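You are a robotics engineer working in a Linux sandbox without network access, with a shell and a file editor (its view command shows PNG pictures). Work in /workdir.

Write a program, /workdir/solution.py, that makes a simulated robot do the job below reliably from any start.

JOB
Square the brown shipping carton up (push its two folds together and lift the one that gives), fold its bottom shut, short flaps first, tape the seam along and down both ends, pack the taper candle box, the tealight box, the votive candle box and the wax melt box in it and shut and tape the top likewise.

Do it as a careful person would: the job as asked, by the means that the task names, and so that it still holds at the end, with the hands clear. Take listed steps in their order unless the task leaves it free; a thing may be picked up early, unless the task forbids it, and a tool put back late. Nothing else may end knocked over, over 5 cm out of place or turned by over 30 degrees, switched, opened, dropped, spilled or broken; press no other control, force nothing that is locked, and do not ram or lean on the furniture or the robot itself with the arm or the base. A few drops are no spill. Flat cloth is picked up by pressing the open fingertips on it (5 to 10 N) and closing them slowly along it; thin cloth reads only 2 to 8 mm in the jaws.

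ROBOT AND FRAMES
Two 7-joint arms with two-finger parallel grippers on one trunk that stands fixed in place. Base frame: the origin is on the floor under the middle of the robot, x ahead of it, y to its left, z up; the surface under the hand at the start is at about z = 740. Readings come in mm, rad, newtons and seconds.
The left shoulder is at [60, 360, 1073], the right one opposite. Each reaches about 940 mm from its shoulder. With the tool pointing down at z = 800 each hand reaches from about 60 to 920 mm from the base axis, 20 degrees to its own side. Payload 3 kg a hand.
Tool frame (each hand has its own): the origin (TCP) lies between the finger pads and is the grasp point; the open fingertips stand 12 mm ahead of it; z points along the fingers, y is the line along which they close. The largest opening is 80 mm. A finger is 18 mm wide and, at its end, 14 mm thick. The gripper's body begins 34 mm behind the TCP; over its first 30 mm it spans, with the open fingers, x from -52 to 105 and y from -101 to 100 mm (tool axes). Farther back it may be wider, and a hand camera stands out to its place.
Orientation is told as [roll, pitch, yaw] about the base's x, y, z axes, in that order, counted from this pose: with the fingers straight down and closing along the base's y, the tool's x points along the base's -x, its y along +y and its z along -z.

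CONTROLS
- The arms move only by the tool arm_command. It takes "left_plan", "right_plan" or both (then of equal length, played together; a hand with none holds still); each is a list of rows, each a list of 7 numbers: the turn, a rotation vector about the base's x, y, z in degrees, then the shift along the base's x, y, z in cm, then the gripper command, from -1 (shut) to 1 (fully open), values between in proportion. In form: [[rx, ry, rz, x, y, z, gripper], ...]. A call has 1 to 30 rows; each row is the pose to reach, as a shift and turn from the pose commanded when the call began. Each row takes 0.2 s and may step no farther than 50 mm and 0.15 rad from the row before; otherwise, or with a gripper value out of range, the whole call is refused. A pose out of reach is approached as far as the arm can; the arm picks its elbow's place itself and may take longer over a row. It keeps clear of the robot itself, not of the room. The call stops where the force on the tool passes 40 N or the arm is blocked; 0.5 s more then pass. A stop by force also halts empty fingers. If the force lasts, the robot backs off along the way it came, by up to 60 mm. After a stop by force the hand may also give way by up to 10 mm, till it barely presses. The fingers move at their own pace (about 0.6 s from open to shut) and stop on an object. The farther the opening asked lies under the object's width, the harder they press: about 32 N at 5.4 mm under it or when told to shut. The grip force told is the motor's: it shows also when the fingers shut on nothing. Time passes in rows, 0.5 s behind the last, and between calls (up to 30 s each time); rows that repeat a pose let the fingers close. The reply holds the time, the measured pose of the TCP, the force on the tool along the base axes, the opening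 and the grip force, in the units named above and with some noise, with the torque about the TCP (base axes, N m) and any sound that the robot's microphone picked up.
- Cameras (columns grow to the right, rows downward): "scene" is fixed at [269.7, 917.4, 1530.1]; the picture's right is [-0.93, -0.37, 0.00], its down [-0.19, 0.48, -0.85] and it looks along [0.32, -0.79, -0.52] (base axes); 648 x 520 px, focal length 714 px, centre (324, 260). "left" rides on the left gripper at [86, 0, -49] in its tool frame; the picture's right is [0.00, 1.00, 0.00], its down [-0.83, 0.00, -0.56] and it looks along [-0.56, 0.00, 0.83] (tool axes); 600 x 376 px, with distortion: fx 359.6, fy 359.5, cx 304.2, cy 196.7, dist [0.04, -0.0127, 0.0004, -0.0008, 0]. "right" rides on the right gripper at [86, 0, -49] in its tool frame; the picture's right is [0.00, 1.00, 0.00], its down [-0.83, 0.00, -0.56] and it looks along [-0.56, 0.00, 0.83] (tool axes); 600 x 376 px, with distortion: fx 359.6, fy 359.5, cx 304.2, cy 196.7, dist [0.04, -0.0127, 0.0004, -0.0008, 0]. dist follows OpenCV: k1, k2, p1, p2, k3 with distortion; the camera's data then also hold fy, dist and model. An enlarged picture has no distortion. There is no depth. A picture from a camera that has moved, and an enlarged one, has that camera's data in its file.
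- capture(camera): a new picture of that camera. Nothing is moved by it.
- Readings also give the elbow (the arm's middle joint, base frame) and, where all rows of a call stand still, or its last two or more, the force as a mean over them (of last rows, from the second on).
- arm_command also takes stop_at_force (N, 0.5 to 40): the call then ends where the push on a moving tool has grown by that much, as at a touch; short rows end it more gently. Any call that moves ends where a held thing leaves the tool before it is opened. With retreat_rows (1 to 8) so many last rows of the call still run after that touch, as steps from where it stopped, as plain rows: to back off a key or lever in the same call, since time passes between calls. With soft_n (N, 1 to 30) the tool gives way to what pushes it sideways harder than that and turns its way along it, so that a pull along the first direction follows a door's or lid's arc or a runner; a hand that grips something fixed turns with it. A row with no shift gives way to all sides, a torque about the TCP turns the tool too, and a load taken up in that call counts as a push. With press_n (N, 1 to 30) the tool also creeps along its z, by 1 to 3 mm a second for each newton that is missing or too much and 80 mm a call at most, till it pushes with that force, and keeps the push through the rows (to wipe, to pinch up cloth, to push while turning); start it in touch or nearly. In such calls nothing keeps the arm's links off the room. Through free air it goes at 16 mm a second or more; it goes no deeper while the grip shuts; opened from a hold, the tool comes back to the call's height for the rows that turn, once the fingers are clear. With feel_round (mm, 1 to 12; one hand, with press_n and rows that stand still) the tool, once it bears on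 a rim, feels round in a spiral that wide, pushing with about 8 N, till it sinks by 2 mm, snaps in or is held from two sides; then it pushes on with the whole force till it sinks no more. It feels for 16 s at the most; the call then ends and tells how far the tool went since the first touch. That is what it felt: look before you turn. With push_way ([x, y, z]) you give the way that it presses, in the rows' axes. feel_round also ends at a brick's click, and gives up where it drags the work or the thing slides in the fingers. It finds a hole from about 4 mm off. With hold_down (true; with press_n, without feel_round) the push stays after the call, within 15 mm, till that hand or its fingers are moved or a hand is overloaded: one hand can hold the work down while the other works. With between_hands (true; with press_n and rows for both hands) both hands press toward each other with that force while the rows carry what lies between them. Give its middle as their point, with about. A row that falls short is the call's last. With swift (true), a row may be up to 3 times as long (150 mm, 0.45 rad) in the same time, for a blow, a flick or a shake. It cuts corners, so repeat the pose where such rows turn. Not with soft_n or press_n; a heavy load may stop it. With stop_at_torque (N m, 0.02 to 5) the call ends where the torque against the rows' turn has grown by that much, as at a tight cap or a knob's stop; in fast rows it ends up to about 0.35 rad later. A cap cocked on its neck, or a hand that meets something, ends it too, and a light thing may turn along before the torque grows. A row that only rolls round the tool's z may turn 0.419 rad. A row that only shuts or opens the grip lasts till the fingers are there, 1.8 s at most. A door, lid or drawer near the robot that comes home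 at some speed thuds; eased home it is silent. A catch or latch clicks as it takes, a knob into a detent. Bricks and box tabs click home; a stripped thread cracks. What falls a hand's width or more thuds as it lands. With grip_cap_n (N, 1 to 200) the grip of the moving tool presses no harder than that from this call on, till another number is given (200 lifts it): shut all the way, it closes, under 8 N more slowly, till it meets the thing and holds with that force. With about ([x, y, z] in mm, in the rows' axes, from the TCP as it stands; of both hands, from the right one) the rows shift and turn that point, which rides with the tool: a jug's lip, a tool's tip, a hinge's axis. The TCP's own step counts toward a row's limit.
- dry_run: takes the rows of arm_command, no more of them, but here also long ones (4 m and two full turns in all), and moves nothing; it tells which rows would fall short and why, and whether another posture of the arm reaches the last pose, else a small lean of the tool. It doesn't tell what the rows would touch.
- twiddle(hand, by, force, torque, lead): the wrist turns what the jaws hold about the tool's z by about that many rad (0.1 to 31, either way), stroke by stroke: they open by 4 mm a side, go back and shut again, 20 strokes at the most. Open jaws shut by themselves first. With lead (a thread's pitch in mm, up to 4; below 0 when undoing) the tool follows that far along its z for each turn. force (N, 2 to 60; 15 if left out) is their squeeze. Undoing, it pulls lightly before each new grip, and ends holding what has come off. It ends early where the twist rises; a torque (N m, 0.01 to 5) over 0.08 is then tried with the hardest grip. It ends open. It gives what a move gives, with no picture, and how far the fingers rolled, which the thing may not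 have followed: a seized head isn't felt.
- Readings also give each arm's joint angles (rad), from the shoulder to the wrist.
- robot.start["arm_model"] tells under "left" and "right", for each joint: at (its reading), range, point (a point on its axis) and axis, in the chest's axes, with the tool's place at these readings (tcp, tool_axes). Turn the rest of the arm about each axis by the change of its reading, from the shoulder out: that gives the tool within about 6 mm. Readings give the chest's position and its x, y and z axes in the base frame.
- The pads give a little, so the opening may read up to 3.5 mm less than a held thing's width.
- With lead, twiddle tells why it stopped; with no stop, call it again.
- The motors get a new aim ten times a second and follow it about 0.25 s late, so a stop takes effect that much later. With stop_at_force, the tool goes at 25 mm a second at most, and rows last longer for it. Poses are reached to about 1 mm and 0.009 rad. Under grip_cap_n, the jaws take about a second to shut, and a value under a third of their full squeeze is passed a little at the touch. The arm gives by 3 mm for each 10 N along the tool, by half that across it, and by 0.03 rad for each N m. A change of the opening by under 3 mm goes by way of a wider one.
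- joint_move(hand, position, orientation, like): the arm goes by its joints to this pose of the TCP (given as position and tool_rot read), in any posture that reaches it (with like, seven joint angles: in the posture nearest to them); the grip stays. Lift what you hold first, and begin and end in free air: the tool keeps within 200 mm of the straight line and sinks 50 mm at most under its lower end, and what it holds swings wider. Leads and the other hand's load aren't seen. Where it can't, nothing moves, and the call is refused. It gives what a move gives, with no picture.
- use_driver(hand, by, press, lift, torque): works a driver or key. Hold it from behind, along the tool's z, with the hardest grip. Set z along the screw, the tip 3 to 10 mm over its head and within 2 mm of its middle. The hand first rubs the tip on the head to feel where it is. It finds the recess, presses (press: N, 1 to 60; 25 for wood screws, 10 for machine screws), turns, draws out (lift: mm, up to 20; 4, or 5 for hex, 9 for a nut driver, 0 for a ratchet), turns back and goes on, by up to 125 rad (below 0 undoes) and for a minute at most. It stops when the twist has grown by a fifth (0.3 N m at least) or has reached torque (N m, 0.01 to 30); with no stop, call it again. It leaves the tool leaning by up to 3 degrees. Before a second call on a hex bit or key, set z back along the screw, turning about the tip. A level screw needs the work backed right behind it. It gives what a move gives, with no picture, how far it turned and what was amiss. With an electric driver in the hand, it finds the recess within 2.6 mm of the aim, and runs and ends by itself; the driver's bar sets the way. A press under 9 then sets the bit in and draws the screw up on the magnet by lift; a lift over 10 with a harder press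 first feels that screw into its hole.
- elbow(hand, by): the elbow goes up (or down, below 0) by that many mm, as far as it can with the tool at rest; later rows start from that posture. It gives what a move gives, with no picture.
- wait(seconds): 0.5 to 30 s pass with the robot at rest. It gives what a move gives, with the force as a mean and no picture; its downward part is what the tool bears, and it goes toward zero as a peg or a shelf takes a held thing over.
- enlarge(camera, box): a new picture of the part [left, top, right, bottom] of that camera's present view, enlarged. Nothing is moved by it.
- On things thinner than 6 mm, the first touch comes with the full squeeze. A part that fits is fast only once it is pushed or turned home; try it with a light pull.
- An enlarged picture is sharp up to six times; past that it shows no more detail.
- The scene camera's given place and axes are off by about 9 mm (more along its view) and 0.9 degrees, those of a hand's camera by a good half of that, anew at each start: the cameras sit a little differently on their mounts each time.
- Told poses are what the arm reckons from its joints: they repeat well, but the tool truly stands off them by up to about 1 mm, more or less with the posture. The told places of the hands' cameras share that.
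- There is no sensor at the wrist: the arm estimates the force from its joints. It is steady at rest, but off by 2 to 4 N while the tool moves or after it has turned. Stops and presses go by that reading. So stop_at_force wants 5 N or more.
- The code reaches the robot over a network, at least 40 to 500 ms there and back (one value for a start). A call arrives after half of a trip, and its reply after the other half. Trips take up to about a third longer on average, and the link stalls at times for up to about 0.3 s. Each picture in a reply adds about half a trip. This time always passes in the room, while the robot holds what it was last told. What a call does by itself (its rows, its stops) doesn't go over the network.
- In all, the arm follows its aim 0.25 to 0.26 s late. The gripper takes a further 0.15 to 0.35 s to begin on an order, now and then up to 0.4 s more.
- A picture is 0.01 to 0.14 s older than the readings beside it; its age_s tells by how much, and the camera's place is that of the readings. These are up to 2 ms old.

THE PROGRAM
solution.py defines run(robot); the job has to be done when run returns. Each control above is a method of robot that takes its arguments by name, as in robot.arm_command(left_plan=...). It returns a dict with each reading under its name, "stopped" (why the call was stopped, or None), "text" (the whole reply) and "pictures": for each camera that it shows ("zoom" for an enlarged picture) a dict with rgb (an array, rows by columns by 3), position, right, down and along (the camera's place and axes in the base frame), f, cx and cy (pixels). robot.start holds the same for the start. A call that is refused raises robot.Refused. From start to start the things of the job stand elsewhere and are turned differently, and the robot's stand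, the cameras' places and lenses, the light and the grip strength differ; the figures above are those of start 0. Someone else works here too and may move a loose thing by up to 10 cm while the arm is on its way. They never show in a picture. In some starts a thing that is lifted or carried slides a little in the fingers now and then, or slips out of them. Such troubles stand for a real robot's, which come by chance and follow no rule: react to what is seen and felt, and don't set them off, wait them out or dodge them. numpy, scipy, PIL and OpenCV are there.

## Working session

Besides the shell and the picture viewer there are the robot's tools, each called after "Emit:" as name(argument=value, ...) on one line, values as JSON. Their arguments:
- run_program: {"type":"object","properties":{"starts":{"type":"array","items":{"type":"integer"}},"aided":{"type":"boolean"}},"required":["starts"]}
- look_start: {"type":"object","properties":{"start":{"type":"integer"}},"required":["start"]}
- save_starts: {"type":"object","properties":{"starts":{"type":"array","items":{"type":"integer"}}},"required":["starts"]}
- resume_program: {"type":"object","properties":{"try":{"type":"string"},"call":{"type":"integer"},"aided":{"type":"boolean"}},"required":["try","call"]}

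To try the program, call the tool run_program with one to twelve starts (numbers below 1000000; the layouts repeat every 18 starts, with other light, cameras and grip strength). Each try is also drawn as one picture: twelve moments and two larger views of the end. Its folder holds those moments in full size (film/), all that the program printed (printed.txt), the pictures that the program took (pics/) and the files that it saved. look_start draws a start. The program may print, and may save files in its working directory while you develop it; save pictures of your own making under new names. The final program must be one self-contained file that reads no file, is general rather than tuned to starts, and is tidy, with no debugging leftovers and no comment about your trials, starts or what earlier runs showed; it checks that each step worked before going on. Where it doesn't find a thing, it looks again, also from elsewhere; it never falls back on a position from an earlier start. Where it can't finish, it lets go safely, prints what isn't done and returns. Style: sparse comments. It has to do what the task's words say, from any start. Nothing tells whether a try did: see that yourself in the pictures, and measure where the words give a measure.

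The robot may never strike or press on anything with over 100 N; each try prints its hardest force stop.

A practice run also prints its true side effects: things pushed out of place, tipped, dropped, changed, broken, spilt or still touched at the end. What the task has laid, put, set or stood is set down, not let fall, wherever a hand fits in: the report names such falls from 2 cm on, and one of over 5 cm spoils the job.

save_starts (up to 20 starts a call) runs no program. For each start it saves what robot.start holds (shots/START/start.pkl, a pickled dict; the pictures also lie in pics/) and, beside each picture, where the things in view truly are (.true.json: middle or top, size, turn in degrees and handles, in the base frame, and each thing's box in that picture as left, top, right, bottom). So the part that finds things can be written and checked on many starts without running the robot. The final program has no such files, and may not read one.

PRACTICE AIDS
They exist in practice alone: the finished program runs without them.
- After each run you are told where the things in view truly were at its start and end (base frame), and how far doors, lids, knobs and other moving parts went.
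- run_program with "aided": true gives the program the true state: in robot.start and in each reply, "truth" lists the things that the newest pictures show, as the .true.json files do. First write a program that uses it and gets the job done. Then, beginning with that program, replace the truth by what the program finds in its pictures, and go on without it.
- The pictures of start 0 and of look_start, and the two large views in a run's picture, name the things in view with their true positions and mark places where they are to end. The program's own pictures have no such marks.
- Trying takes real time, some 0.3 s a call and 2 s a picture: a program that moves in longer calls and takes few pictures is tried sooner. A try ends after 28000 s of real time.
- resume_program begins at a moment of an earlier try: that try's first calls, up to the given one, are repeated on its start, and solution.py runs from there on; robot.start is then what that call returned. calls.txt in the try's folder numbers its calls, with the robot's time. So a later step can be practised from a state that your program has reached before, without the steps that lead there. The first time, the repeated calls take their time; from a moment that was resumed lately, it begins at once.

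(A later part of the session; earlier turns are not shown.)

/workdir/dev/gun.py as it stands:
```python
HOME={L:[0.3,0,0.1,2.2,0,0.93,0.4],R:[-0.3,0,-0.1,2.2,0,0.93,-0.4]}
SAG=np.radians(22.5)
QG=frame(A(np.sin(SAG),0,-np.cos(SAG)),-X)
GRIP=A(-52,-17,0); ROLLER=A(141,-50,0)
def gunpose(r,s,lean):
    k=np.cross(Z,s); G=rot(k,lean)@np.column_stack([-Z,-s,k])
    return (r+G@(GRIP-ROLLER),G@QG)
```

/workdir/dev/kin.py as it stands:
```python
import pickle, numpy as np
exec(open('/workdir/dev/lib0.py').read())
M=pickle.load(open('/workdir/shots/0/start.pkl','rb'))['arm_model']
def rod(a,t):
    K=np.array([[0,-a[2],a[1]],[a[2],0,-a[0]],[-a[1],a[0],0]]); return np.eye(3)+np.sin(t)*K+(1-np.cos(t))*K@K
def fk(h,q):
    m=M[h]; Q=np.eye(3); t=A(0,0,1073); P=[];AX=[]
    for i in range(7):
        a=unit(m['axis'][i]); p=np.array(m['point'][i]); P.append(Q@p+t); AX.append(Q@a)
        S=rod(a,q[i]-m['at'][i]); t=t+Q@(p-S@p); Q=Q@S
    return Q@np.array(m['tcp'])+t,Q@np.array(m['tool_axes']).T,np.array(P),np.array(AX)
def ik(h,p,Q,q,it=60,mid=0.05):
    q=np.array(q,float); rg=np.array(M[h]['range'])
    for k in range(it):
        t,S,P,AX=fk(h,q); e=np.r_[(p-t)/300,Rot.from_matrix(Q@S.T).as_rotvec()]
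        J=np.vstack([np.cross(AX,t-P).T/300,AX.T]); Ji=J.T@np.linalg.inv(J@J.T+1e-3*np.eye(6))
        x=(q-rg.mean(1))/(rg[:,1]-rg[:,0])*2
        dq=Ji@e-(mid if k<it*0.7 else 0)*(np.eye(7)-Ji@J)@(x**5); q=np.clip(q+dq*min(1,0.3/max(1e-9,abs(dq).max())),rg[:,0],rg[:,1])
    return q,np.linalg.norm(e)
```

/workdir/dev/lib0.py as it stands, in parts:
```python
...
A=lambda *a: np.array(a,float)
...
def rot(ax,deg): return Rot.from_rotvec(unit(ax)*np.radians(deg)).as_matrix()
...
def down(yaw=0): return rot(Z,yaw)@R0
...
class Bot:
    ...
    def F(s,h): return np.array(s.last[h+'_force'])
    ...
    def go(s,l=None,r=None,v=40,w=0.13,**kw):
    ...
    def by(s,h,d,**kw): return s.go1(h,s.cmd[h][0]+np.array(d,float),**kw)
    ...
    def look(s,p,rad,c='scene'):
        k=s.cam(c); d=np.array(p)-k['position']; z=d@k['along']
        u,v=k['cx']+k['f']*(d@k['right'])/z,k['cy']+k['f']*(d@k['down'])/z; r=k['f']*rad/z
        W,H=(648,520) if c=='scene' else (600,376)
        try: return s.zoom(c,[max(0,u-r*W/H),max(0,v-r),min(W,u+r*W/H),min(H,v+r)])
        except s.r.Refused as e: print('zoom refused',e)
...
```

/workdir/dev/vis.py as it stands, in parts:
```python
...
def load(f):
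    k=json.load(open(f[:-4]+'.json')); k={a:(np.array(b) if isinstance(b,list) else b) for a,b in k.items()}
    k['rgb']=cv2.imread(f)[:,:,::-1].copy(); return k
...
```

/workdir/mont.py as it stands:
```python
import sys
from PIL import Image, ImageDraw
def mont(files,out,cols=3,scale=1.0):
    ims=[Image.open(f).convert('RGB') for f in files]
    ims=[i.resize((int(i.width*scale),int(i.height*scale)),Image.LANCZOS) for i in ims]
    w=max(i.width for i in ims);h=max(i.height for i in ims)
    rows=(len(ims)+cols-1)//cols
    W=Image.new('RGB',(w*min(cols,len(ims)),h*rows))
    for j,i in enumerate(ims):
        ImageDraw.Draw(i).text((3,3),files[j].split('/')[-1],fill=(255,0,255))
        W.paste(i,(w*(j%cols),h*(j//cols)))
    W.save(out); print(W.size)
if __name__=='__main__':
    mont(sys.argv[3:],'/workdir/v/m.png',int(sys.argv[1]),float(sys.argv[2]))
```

View /workdir/v/m.png

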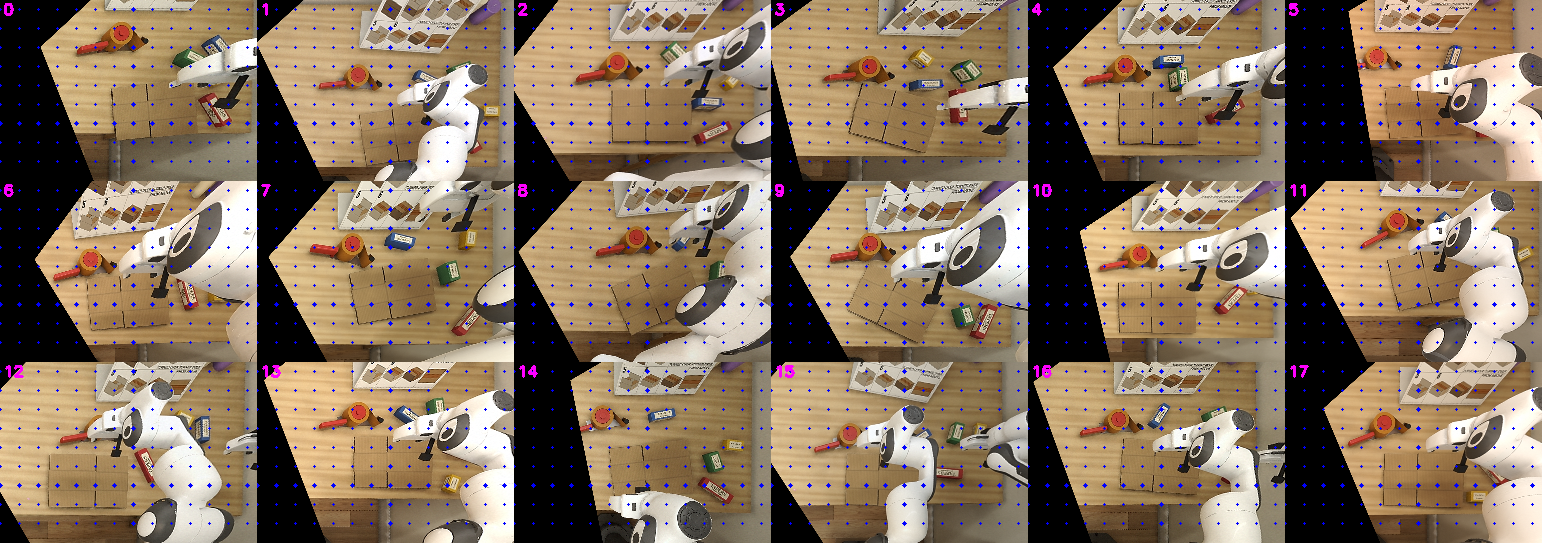

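```bash
cd /workdir; python3 -c "
import pickle
d=pickle.load(open('shots/4/start.pkl','rb')); print(list(d.keys())); print(d['arm_model']['left'].keys())"
cat > dev/t2.py <<'EOF'
def run(robot):
    b=Bot(robot)
    m=A(478,157.5,926.5); s=rot(Z,-4.2)@X
    def to(x,z,lean=0,v=4,pic=False):
        P=gunpose(m+s*x+Z*z,s,lean)
        r=b.go(l=[P,P,P,P,P],v=v,w=.06); print(x,z,b.F(L)); return 'rip' in r['text'].split('heard')[-1] and 'heard' in r['text']
    b.by(R,Z*80,v=8); Q=rot(np.cross(Z,s),25)@down(177); p=m+s*95-Q@A(9,0,12)
    b.go(r=(p+Z*70,Q)); b.go(r=p-Z*4,v=5)
    to(-150,40,0,20); to(-108,20,-10,20); z=15.5
    while not to(-108,z,-10) and z>12: z-=.25
    to(-108,z+.6,-10); to(-84,z+.6,-10); z+=.6
    while not to(-84,z,-10) and z>12: z-=.2
    to(-84,20,-10); to(-36,20,-10); to(-36,12,-10); to(-36,20,-10); b.look(m-s*80,100)
    to(-60,20,-10); to(-60,12,-10); to(-60,20,-10); to(-20,20,-10); b.look(m-s*80,100)
EOF
./b dev/gun.py dev/t2.py
```

```text
['stopped', 'text', 'clock', 'left_position', 'left_tool_rot', 'left_force', 'left_moment', 'left_grip_width', 'left_gripper_force', 'left_joint angles', 'left_elbow', 'right_position', 'right_tool_rot', 'right_force', 'right_moment', 'right_grip_width', 'right_gripper_force', 'right_joint angles', 'right_elbow', 'chest position', 'chest axes', 'pictures', 'arm_model']
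dict_keys(['at', 'range', 'point', 'axis', 'slides', 'tcp', 'tool_axes'])
```

Emit:
resume_program(try="027_start4", call=134, aided=true)

```text
start 4: the program ran to its end; ended at 349 s after 35 calls; force stops 0; side effects: order carton back bottom is still touched; order carton front bottom is still touched; order gun is still touched; picture: runs/032_start4/film.png
truly, at the start (base frame, mm): brown shipping carton middle [530.0, 105.0, 742.0], turned -90.0 degrees; taper candle box middle [564.0, -319.0, 753.0], turned 118.0 degrees; brown shipping carton inside top [485.0, 105.0, 828.0], turned -90.0 degrees; tealight box middle [818.0, -17.0, 757.0], turned 93.0 degrees; votive candle box middle [725.0, -66.0, 761.0], turned -173.0 degrees; wax melt box middle [702.0, -293.0, 754.0], turned 58.0 degrees; brown shipping carton left wall middle [530.0, 140.0, 749.0], turned to 2.0 degrees (shut 90.0, open 0.0); brown shipping carton left bottom flap middle [440.0, 140.0, 749.0], turned to 0.0 degrees (shut 90.0, open 0.0); brown shipping carton front bottom flap middle [436.0, 105.0, 742.0], turned to 0.0 degrees (shut 90.0, open 0.0); brown shipping carton left top flap middle [620.0, 140.0, 749.0], turned to 0.0 degrees (shut 90.0, open 0.0); brown shipping carton front top flap middle [624.0, 105.0, 742.0], turned to 0.0 degrees (shut 90.0, open 0.0); brown shipping carton back wall middle [530.0, -65.0, 752.0], turned to 178.0 degrees (shut 90.0, open 0.0); brown shipping carton back bottom flap middle [436.0, -65.0, 752.0], turned to 0.0 degrees (shut 90.0, open 0.0); red tape gun middle [754.0, 271.0, 769.0], turned -80.0 degrees; brown shipping carton back top flap middle [624.0, -65.0, 752.0], turned to 0.0 degrees (shut 90.0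, open 0.0); brown shipping carton right top flap middle [620.0, -100.0, 745.0], turned to -0.0 degrees (shut 90.0, open 0.0)
truly, at the end (base frame, mm): brown shipping carton middle [485.0, 243.0, 876.0], turned 176.0 degrees; brown shipping carton inside top [478.0, 157.0, 921.0], turned 176.0 degrees; tealight box middle [818.0, -17.0, 757.0], turned 93.0 degrees; votive candle box middle [725.0, -66.0, 761.0], turned -173.0 degrees; wax melt box middle [702.0, -293.0, 754.0], turned 58.0 degrees; brown shipping carton left bottom flap middle [556.0, 151.0, 923.0], turned to 90.0 degrees (shut 90.0, open 0.0); brown shipping carton left wall middle [599.0, 148.0, 876.0], turned to 89.5 degrees (shut 90.0, open 0.0); red tape gun middle [384.0, 163.0, 1077.0], turned -5.0 degrees; brown shipping carton front bottom flap middle [482.0, 200.0, 927.0], turned to 90.2 degrees (shut 90.0, open 0.0); brown shipping carton back bottom flap middle [474.0, 113.0, 927.0], turned to 90.3 degrees (shut 90.0, open 0.0); brown shipping carton back wall middle [471.0, 70.0, 876.0], turned to 90.5 degrees (shut 90.0, open 0.0); brown shipping carton left top flap middle [599.0, 148.0, 786.0], turned to 0.0 degrees (shut 90.0, open 0.0); brown shipping carton right bottom flap middle [399.0, 162.0, 923.0], turned to 90.0 degrees (shut 90.0, open 0.0); brown shipping carton front top flap middle [485.0, 243.0, 783.0], turned to 0.5 degrees (shut 90.0, open 0.0); brown shipping carton right wall middle [356.0, 165.0, 876.0], turned to 89.5 degrees (shut 90.0, open 0.0); brown shipping carton right top flap middle [356.0, 166.0, 787.0], turned to -0.0 degrees (shut 90.0, open 0.0)
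truly, parts that move: brown shipping carton left wall turns from 90 (shut) to 0 (open) degrees: 2 at the start, 2 to 89.5 on the way, 89.5 at the end; brown shipping carton left bottom flap turns from 90 (shut) to 0 (open) degrees: 0 at the start, 0 to 90 on the way, 90 at the end; brown shipping carton front bottom flap turns from 90 (shut) to 0 (open) degrees: 0 at the start, 0 to 90.3 on the way, 90.2 at the end; brown shipping carton left top flap turns from 90 (shut) to 0 (open) degrees: 0 at the start, 0 to 0 on the way, 0 at the end; brown shipping carton front top flap turns from 90 (shut) to 0 (open) degrees: 0 at the start, 0 to 1 on the way, 0.5 at the end; brown shipping carton back wall turns from 90 (shut) to 0 (open) degrees: 178 at the start, 90.5 to 178 on the way, 90.5 at the end; brown shipping carton back bottom flap turns from 90 (shut) to 0 (open) degrees: 0 at the start, 0 to 90.3 on the way, 90.3 at the end; brown shipping carton back top flap turns from 90 (shut) to 0 (open) degrees: 0 at the start, 0 to 0 on the way, 0 at the end
   off right [-0.1 -1.8 -8.1] 0.004
   off right [0.5 0.8 7.2] 0.004
-150 40 [ 4.7 -2.9 -0.8]
-108 20 [ 3.9 -2.9 -1.1]
-108 15.5 [ 4.4 -3.7 -1.4]
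-108 15.25 [ 4.6 -3.5 -1.2]
-108 15.0 [ 4.4 -3.5 -0.3]
-108 14.75 [ 4.6 -3.7 -0.6]
-108 14.5 [ 4.7 -3.3 -0.6]
-108 14.25 [ 4.8 -3.5 -0.6]
-108 14.0 [ 4.5 -3.9  0.4]
-108 13.75 [ 4.4 -3.7  0.3]
-108 13.5 [ 4.6 -3.8  0.4]
   !! ['heard: rip']
-108 13.25 [ 4.7 -4.4  1.8]
-108 13.85 [ 4.3 -3.5 -1. ]
-84 13.85 [ 3.7 -2.6  2.8]
-84 13.85 [ 3.5 -2.5  2.5]
-84 13.65 [ 3.5 -2.7  2.7]
-84 13.450000000000001 [ 3.5 -2.5  2.5]
-84 13.250000000000002 [ 3.1 -2.5  2.3]
-84 13.050000000000002 [ 3.2 -2.2  2.4]
-84 12.850000000000003 [ 3.  -2.5  2.2]
   !! ['heard: rip']
-84 12.650000000000004 [ 2.7 -2.8  6.1]
-84 20 [ 4.7 -2.9 -0.4]
-36 20 [ 4.5 -3.2 -1.2]
   !! ['heard: rip']
-36 12 [ 3.9 -4.7  6.2]
-36 20 [ 4.4 -3.4 -1.1]
-60 20 [ 4.4 -4.2 -1.4]
   !! ['heard: rip']
-60 12 [ 4.4 -4.   5.1]
-60 20 [ 4.8 -2.8 -1. ]
-20 20 [ 3.8 -3.1 -0.6]
```

```bash
cd /workdir; python3 mont.py 3 0.66 $(ls runs/032_start4/pics/*.png | tail -2)
```

```text
(854, 343)
```

View /workdir/v/m.png

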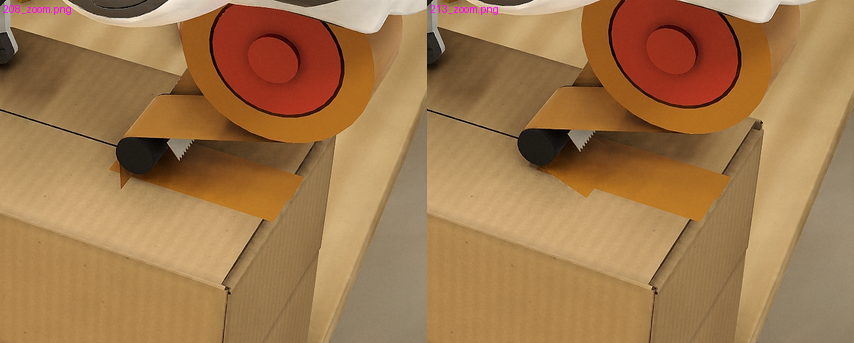

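```bash
cd /workdir
cat > /tmp/k.py <<'EOF'
exec(open('dev/kin.py').read()); exec(open('dev/gun.py').read())
np.set_printoptions(precision=2)
GRIP=A(-34,-17,0)
for xc,yc,psi in ((500,60,0),(550,60,0),(500,0,0),(520,60,-15),(520,60,15)):
  for rim in (926,841):
    s=rot(Z,psi)@X; m=A(xc,yc,rim); print(xc,yc,psi,rim)
    for x,z,l in ((-150,-55,-10),(136,-5,55),(136,-55,60),(136,-55,70)):
        q,e=ik(L,*gunpose(m+s*x+Z*z,s,l),[0.1,0,0,2.47,1.41,1.17,0.74],it=150,mid=0.1)
        print('   ',x,z,l,q,round(e,3),fk(L,q)[2][3].round())
EOF
python3 /tmp/k.py
```

```text
500 60 0 926
    -150 -55 -10 [ 0.73 -0.69  0.01  3.01  1.85  0.73  0.68] 0.0 [ -43.  450. 1370.]
    136 -5 55 [ 0.28  0.96 -0.28  0.99  1.5   1.77  2.08] 0.068 [ 360.  299. 1188.]
    136 -55 60 [ 0.24  1.14 -0.26  0.83  1.53  1.78  2.08] 0.135 [ 377.  305. 1131.]
    136 -55 70 [-0.    1.46  0.52  0.41  0.86  1.69  2.08] 0.408 [ 382.  320. 1037.]
500 60 0 841
    -150 -55 -10 [ 0.63 -0.36  0.05  3.    2.07  0.89  0.3 ] 0.0 [  29.  378. 1398.]
    136 -5 55 [ 0.21  1.07 -0.15  0.98  1.4   1.69  2.05] 0.0 [ 372.  306. 1152.]
    136 -55 60 [ 0.2   1.33 -0.19  0.69  1.48  1.74  2.08] 0.09 [ 383.  311. 1070.]
    136 -55 70 [-0.17  1.51  0.84  0.69  0.48  1.51  2.08] 0.426 [ 385.  353. 1038.]
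550 60 0 926
    -150 -55 -10 [ 0.5  -0.52  0.09  2.89  1.78  0.88  0.65] 0.0 [ -19.  395. 1388.]
    136 -5 55 [-0.2   1.29  0.95  0.72  0.43  1.48  2.08] 0.403 [ 384.  357. 1116.]
    136 -55 60 [-0.2   1.4   0.98  0.69  0.36  1.49  2.08] 0.428 [ 386.  356. 1082.]
    136 -55 70 [-0.24  1.48  1.11  0.71  0.24  1.49  2.08] 0.589 [ 386.  364. 1064.]
550 60 0 841
    -150 -55 -10 [ 0.44 -0.24  0.13  2.88  1.96  0.96  0.32] 0.0 [  61.  348. 1399.]
    136 -5 55 [-0.16  1.39  0.86  0.67  0.45  1.48  2.08] 0.306 [ 386.  349. 1077.]
    136 -55 60 [-0.2   1.53  1.02  0.67  0.26  1.46  2.08] 0.356 [ 385.  355. 1044.]
    136 -55 70 [-0.23  1.59  1.07  0.67  0.21  1.49  2.08] 0.517 [ 384.  361. 1028.]
500 0 0 926
    -150 -55 -10 [ 0.71 -0.51  0.19  2.87  2.06  0.71  0.6 ] 0.0 [ -13.  402. 1389.]
    136 -5 55 [ 0.34  1.02 -0.26  0.9   1.53  1.69  2.08] 0.128 [ 361.  278. 1170.]
    136 -55 60 [ 0.29  1.23 -0.22  0.68  1.54  1.7   2.08] 0.214 [ 377.  286. 1104.]
    136 -55 70 [0.09 1.59 0.87 0.22 0.51 1.64 2.08] 0.506 [ 368.  268. 1013.]
500 0 0 841
    -150 -55 -10 [ 0.59 -0.23  0.26  2.86  2.25  0.85  0.27] 0.0 [  52.  340. 1399.]
    136 -5 55 [ 0.29  1.14 -0.16  0.87  1.46  1.63  2.08] 0.034 [ 371.  281. 1132.]
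    136 -55 60 [0.15 1.49 0.25 0.42 1.1  1.59 2.08] 0.204 [ 375.  292. 1019.]
    136 -55 70 [-0.12  1.55  0.96  0.69  0.39  1.42  2.08] 0.462 [ 383.  330. 1033.]
520 60 -15 926
    -150 -55 -10 [ 0.15 -0.56  0.13  2.91  1.39  1.3   0.64] 0.0 [ -39.  364. 1384.]
    136 -5 55 [-0.16  1.36  1.16  0.72  0.19  1.61  2.08] 0.417 [ 384.  335. 1106.]
    136 -55 60 [-0.14  1.44  1.11  0.7   0.19  1.62  2.08] 0.441 [ 385.  331. 1078.]
    136 -55 70 [-0.16  1.5   1.18  0.72  0.14  1.62  2.08] 0.605 [ 386.  336. 1064.]
520 60 -15 841
    -150 -55 -10 [ 0.21 -0.26  0.1   2.91  1.49  1.2   0.34] 0.0 [  56.  353. 1400.]
    136 -5 55 [-0.12  1.45  1.06  0.67  0.2   1.61  2.08] 0.324 [ 385.  326. 1070.]
    136 -55 60 [-0.12  1.54  1.07  0.67  0.15  1.61  2.08] 0.374 [ 384.  327. 1043.]
    136 -55 70 [-0.13  1.59  1.07  0.67  0.15  1.64  2.08] 0.539 [ 382.  330. 1029.]
520 60 15 926
    -150 -55 -10 [ 0.51 -0.52  0.44  2.83  2.39  0.59  0.55] 0.0 [ -37.  373. 1385.]
    136 -5 55 [ 0.15  0.74 -0.15  1.35  1.45  1.53  2.06] 0.0 [ 332.  330. 1251.]
    136 -55 60 [ 0.12  0.89 -0.12  1.26  1.47  1.55  2.08] 0.004 [ 356.  333. 1209.]
    136 -55 70 [ 0.13  1.05 -0.18  1.07  1.55  1.65  2.08] 0.191 [ 374.  335. 1159.]
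520 60 15 841
    -150 -55 -10 [ 0.49 -0.24  0.4   2.84  2.59  0.75  0.18] 0.0 [  45.  332. 1398.]
    136 -5 55 [ 0.12  0.86 -0.1   1.33  1.45  1.49  1.95] 0.0 [ 353.  332. 1216.]
    136 -55 60 [ 0.09  1.04 -0.08  1.19  1.45  1.51  2.  ] 0.0 [ 373.  337. 1162.]
    136 -55 70 [ 0.1   1.23 -0.14  0.94  1.54  1.62  2.08] 0.134 [ 385.  339. 1101.]
```

```bash
cd /workdir && ls dev runs | head -80
```

```text
dev:
e1.py
e2.py
e3.py
f1.py
f2.py
f3.py
g1.py
g2.py
gun.py
kin.py
lib0.py
s1.py
sq.py
t1.py
t2.py
vis.py

runs:
002_start7
003_start4
004_start4
005_start4
006_start4
007_start4
008_start4
009_start4
010_start4
011_start4
012_start4
013_start4
014_start4
015_start4
016_start4
017_start4
018_start4
019_start4
020_start4
021_start4
022_start4
023_start4
024_start4
025_start4
026_start4
027_start4
028_start4
029_start4
030_start4
031_start4
032_start4
```

```bash
cd /workdir && cat dev/lib0.py dev/kin.py dev/vis.py
```

```text
import numpy as np, json, cv2
from scipy.spatial.transform import Rotation as Rot
np.set_printoptions(precision=1, suppress=True, linewidth=200)
A=lambda *a: np.array(a,float)
X,Y,Z=np.eye(3)
R0=np.diag([-1.,1,-1])
def unit(v): v=np.asarray(v,float); return v/np.linalg.norm(v)
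def rot(ax,deg): return Rot.from_rotvec(unit(ax)*np.radians(deg)).as_matrix()
def frame(z,x):
    z=unit(z); x=np.asarray(x,float); x=unit(x-z*(x@z)); return np.column_stack([x,np.cross(z,x),z])
def down(yaw=0): return rot(Z,yaw)@R0
def ang(Ra,Rb): return np.linalg.norm(Rot.from_matrix(Rb@Ra.T).as_rotvec())
def mix(a,b,t):
    return (a[0]+(b[0]-a[0])*t, Rot.from_rotvec(Rot.from_matrix(b[1]@a[1].T).as_rotvec()*t).as_matrix()@a[1])
L,R='left','right'
class Bot:
    def __init__(s,robot):
        s.r=robot; s.last=robot.start; s.cmd={}; s.g={}; s.T={}
        for h in (L,R):
            s.sync(h)
            s.g[h]=0 if s.last[h+'_gripper_force']>5 else s.last[h+'_grip_width']
        s.note(robot.start)
    def note(s,rep):
        if 'left_position' in rep: s.last=rep
        s.now={t['name'].replace('brown shipping carton','C'):t for t in rep.get('truth') or []}
        s.T.update(s.now)
        return rep
    def pose(s,h):
        return (np.array(s.last[h+'_position'],float), Rot.from_euler('xyz',s.last[h+'_tool_rot']).as_matrix()@R0)
    def sync(s,h): s.cmd[h]=s.pose(h)
    def F(s,h): return np.array(s.last[h+'_force'])
    def play(s,rows,**kw):
        n=len(next(iter(rows.values())))
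        for i in range(0,n,30):
            args={}
            for h,rs in rows.items():
                p0,Q0=s.cmd[h]
                args[h+'_plan']=[[*map(float,np.degrees(Rot.from_matrix(r[1]@Q0.T).as_rotvec())),*map(float,(r[0]-p0)/10),float(np.clip((r[2] if len(r)>2 else s.g[h])/40-1,-1,1))] for r in rs[i:i+30]]
            rep=s.note(s.r.arm_command(**args,**kw))
            extra=[l for l in rep['text'].split('\n') if not l.startswith(('clock','left_','right_','chest')) and 'joints allow' not in l and 'stops so far' not in l]
            extra=[l[:170] for l in extra if 'as much as was asked' not in l]
            if extra: print('   !!',extra)
            for h,rs in rows.items():
                e=rs[i:i+30][-1]
                if len(e)>2: s.g[h]=e[2]
                s.cmd[h]=(np.array(e[0]),e[1])
                m=s.pose(h)
                if rep['stopped'] or 'press_n' in kw or 'soft_n' in kw: s.sync(h)
                elif np.linalg.norm(m[0]-e[0])>3+0.35*np.linalg.norm(s.F(h)) or ang(m[1],e[1])>0.1:
                    print('   off',h,m[0]-e[0],round(ang(m[1],e[1]),3)); s.sync(h)
            if rep['stopped']: return rep
        return rep
    def go(s,l=None,r=None,v=40,w=0.13,**kw):
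        W={h:(x if isinstance(x,list) else [x]) for h,x in ((L,l),(R,r)) if x is not None}
        rows={h:[] for h in W}; cur={h:s.cmd[h] for h in W}
        for k in range(max(map(len,W.values()))):
            t={}
            for h in W:
                x=W[h][min(k,len(W[h])-1)]
                t[h]=(np.array(x[0],float),x[1]) if isinstance(x,tuple) else (np.array(x,float),cur[h][1])
            n=max(1,*[int(np.ceil(max(np.linalg.norm(t[h][0]-cur[h][0])/v,ang(t[h][1],cur[h][1])/w))) for h in W])
            for h in W: rows[h]+=[mix(cur[h],t[h],(j+1)/n) for j in range(n)]
            cur=t
        return s.play(rows,**kw)
    def go1(s,h,x,**kw): return s.go(**{h[0]:x},**kw)
    def by(s,h,d,**kw): return s.go1(h,s.cmd[h][0]+np.array(d,float),**kw)
    def grip(s,l=None,r=None,n=2,**kw):
        return s.play({h:[(*s.cmd[h],g)]*n for h,g in ((L,l),(R,r)) if g is not None},**kw)
    def jm(s,h,p,Q,like=None):
        kw={} if like is None else dict(like=[float(x) for x in like])
        rep=s.note(s.r.joint_move(hand=h,position=[float(x) for x in p],orientation=[float(x) for x in Rot.from_matrix(Q@R0.T).as_euler('xyz')],**kw))
        s.sync(h); return rep
    def pic(s,c): return s.note(s.r.capture(camera=c))['pictures'][c]
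    def zoom(s,c,box): return s.note(s.r.enlarge(camera=c,box=[int(b) for b in box]))['pictures']['zoom']
    def wait(s,t): return s.note(s.r.wait(seconds=t))
    def cam(s,c):
        if c=='scene':
            if not hasattr(s,'sc'): s.sc=s.r.start['pictures'].get('scene') or s.pic('scene')
            return s.sc
        p,Q=s.pose(c)
        return dict(position=p+Q@A(86,0,-49),right=Q@Y,down=Q@A(-.828,0,-.561),along=Q@A(-.561,0,.828),f=360,cx=300,cy=190)
    def look(s,p,rad,c='scene'):
        k=s.cam(c); d=np.array(p)-k['position']; z=d@k['along']
        u,v=k['cx']+k['f']*(d@k['right'])/z,k['cy']+k['f']*(d@k['down'])/z; r=k['f']*rad/z
        W,H=(648,520) if c=='scene' else (600,376)
        try: return s.zoom(c,[max(0,u-r*W/H),max(0,v-r),min(W,u+r*W/H),min(H,v+r)])
        except s.r.Refused as e: print('zoom refused',e)
    def say(s,tag,hs=(L,R)):
        o=f"{tag} t={s.last['clock']:.0f}"
        for h in hs: o+=f" | {h[0]} {s.pose(h)[0]} F{s.F(h)} w{s.last[h+'_grip_width']:.1f}"
        print(o)
    def st(s,tag=''):
        o=[]
        for n,t in sorted(s.now.items()):
            if 'now' in t: o.append(''.join(w[0] if w!='back' else 'k' for w in n.split()[1:3])+f"={t['now']:.0f}")
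            elif n in('C','red tape gun'): o.append(f"{n[-3:]}{[int(x) for x in t['centre']]}y{t['yaw']:.0f}t{t['tilt']:.0f}")
            elif n=='C inside': o.append(f"in{[int(x) for x in t['top']]}y{t['yaw']:.0f}")
            elif 'box' not in n and 'leaflet' not in n: o.append(str(t))
        o=[x.replace('=-0','=0') for x in o]; old=getattr(s,'told',[]); s.told=o
        print('  ',tag,' '.join(x for x in o if x not in old))
    def cf(s):
        T=s.now; us=[];ws=[]
        for n,sg in (('front bottom',-1),('front top',1),('back bottom',1),('back top',-1)):
            if f'C {n} flap' in T: us.append(sg*np.array(T[f'C {n} flap']['axis']))
        a=None
        for n in ('left','right','back'):
            if f'C {n} wall' in T:
                t=T[f'C {n} wall']; ws.append(-np.array(t['axis'])); a=t['now'] if n!='back' else 180-t['now']
        u=unit(np.mean(us,0)); w=unit(np.mean(ws,0)); v=unit(np.cross(u,w))
        if 'C' in T: c=np.array(T['C']['centre'])
        else: c=np.array(T['C back wall']['centre'])-170*(u*np.cos(np.radians(a))+v*np.sin(np.radians(a)))-3.5*v
        return c,u,v,w,a
import pickle, numpy as np
exec(open('/workdir/dev/lib0.py').read())
M=pickle.load(open('/workdir/shots/0/start.pkl','rb'))['arm_model']
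def rod(a,t):
    K=np.array([[0,-a[2],a[1]],[a[2],0,-a[0]],[-a[1],a[0],0]]); return np.eye(3)+np.sin(t)*K+(1-np.cos(t))*K@K
def fk(h,q):
    m=M[h]; Q=np.eye(3); t=A(0,0,1073); P=[];AX=[]
    for i in range(7):
        a=unit(m['axis'][i]); p=np.array(m['point'][i]); P.append(Q@p+t); AX.append(Q@a)
        S=rod(a,q[i]-m['at'][i]); t=t+Q@(p-S@p); Q=Q@S
    return Q@np.array(m['tcp'])+t,Q@np.array(m['tool_axes']).T,np.array(P),np.array(AX)
def ik(h,p,Q,q,it=60,mid=0.05):
    q=np.array(q,float); rg=np.array(M[h]['range'])
    for k in range(it):
        t,S,P,AX=fk(h,q); e=np.r_[(p-t)/300,Rot.from_matrix(Q@S.T).as_rotvec()]
        J=np.vstack([np.cross(AX,t-P).T/300,AX.T]); Ji=J.T@np.linalg.inv(J@J.T+1e-3*np.eye(6))
        x=(q-rg.mean(1))/(rg[:,1]-rg[:,0])*2
        dq=Ji@e-(mid if k<it*0.7 else 0)*(np.eye(7)-Ji@J)@(x**5); q=np.clip(q+dq*min(1,0.3/max(1e-9,abs(dq).max())),rg[:,0],rg[:,1])
    return q,np.linalg.norm(e)
import numpy as np, cv2, json
def load(f):
    k=json.load(open(f[:-4]+'.json')); k={a:(np.array(b) if isinstance(b,list) else b) for a,b in k.items()}
    k['rgb']=cv2.imread(f)[:,:,::-1].copy(); return k
def project(k,P):
    d=np.asarray(P,float)-k['position']; z=d@k['along']; x=d@k['right']/z; y=d@k['down']/z
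    if 'dist' in k:
        k1,k2,p1,p2,k3=k['dist']; r=x*x+y*y; r=np.minimum(r,2.5); s=1+k1*r+k2*r*r+k3*r**3
        x,y=x*s+2*p1*x*y+p2*(r+2*x*x),y*s+p1*(r+2*y*y)+2*p2*x*y
    return np.stack([k['cx']+k['f']*x,k['cy']+k.get('fy',k['f'])*y],-1)
def ray(k,u,v):
    K=np.array([[k['f'],0,k['cx']],[0,k.get('fy',k['f']),k['cy']],[0,0,1.]])
    x,y=cv2.undistortPoints(np.array([[[u,v]]],float),K,np.array(k.get('dist',np.zeros(5)),float))[0,0]
    return k['along']+x*k['right']+y*k['down']
def hit(k,u,v,o,n=(0,0,1)):
    d=ray(k,u,v); n=np.array(n,float); return k['position']+d*((np.array(o)-k['position'])@n)/(d@n)
def rect(k,o,a,b,ra,rb,s=2,grid=20):
    U,V=np.meshgrid(np.arange(ra[0],ra[1],1/s),np.arange(rb[0],rb[1],1/s))
    m=project(k,np.array(o)+U[...,None]*np.array(a)+V[...,None]*np.array(b)).astype(np.float32)
    im=cv2.remap(k['rgb'],m[...,0],m[...,1],cv2.INTER_CUBIC)
    if grid:
        for x in range(int(np.ceil(ra[0]/grid))*grid,ra[1],grid):
            cv2.putText(im,str(x),(int((x-ra[0])*s)-8,10),0,0.33,(0,0,255))
            for y in range(int(np.ceil(rb[0]/grid))*grid,rb[1],grid):
                cv2.putText(im,str(y),(0,int((y-rb[0])*s)+3),0,0.33,(0,0,255)); cv2.circle(im,(int((x-ra[0])*s),int((y-rb[0])*s)),1,(0,255,255),-1)
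    return im
def save(im,f='/workdir/v/m.png'): cv2.imwrite(f,im[:,:,::-1] if im.ndim==3 else im)
```

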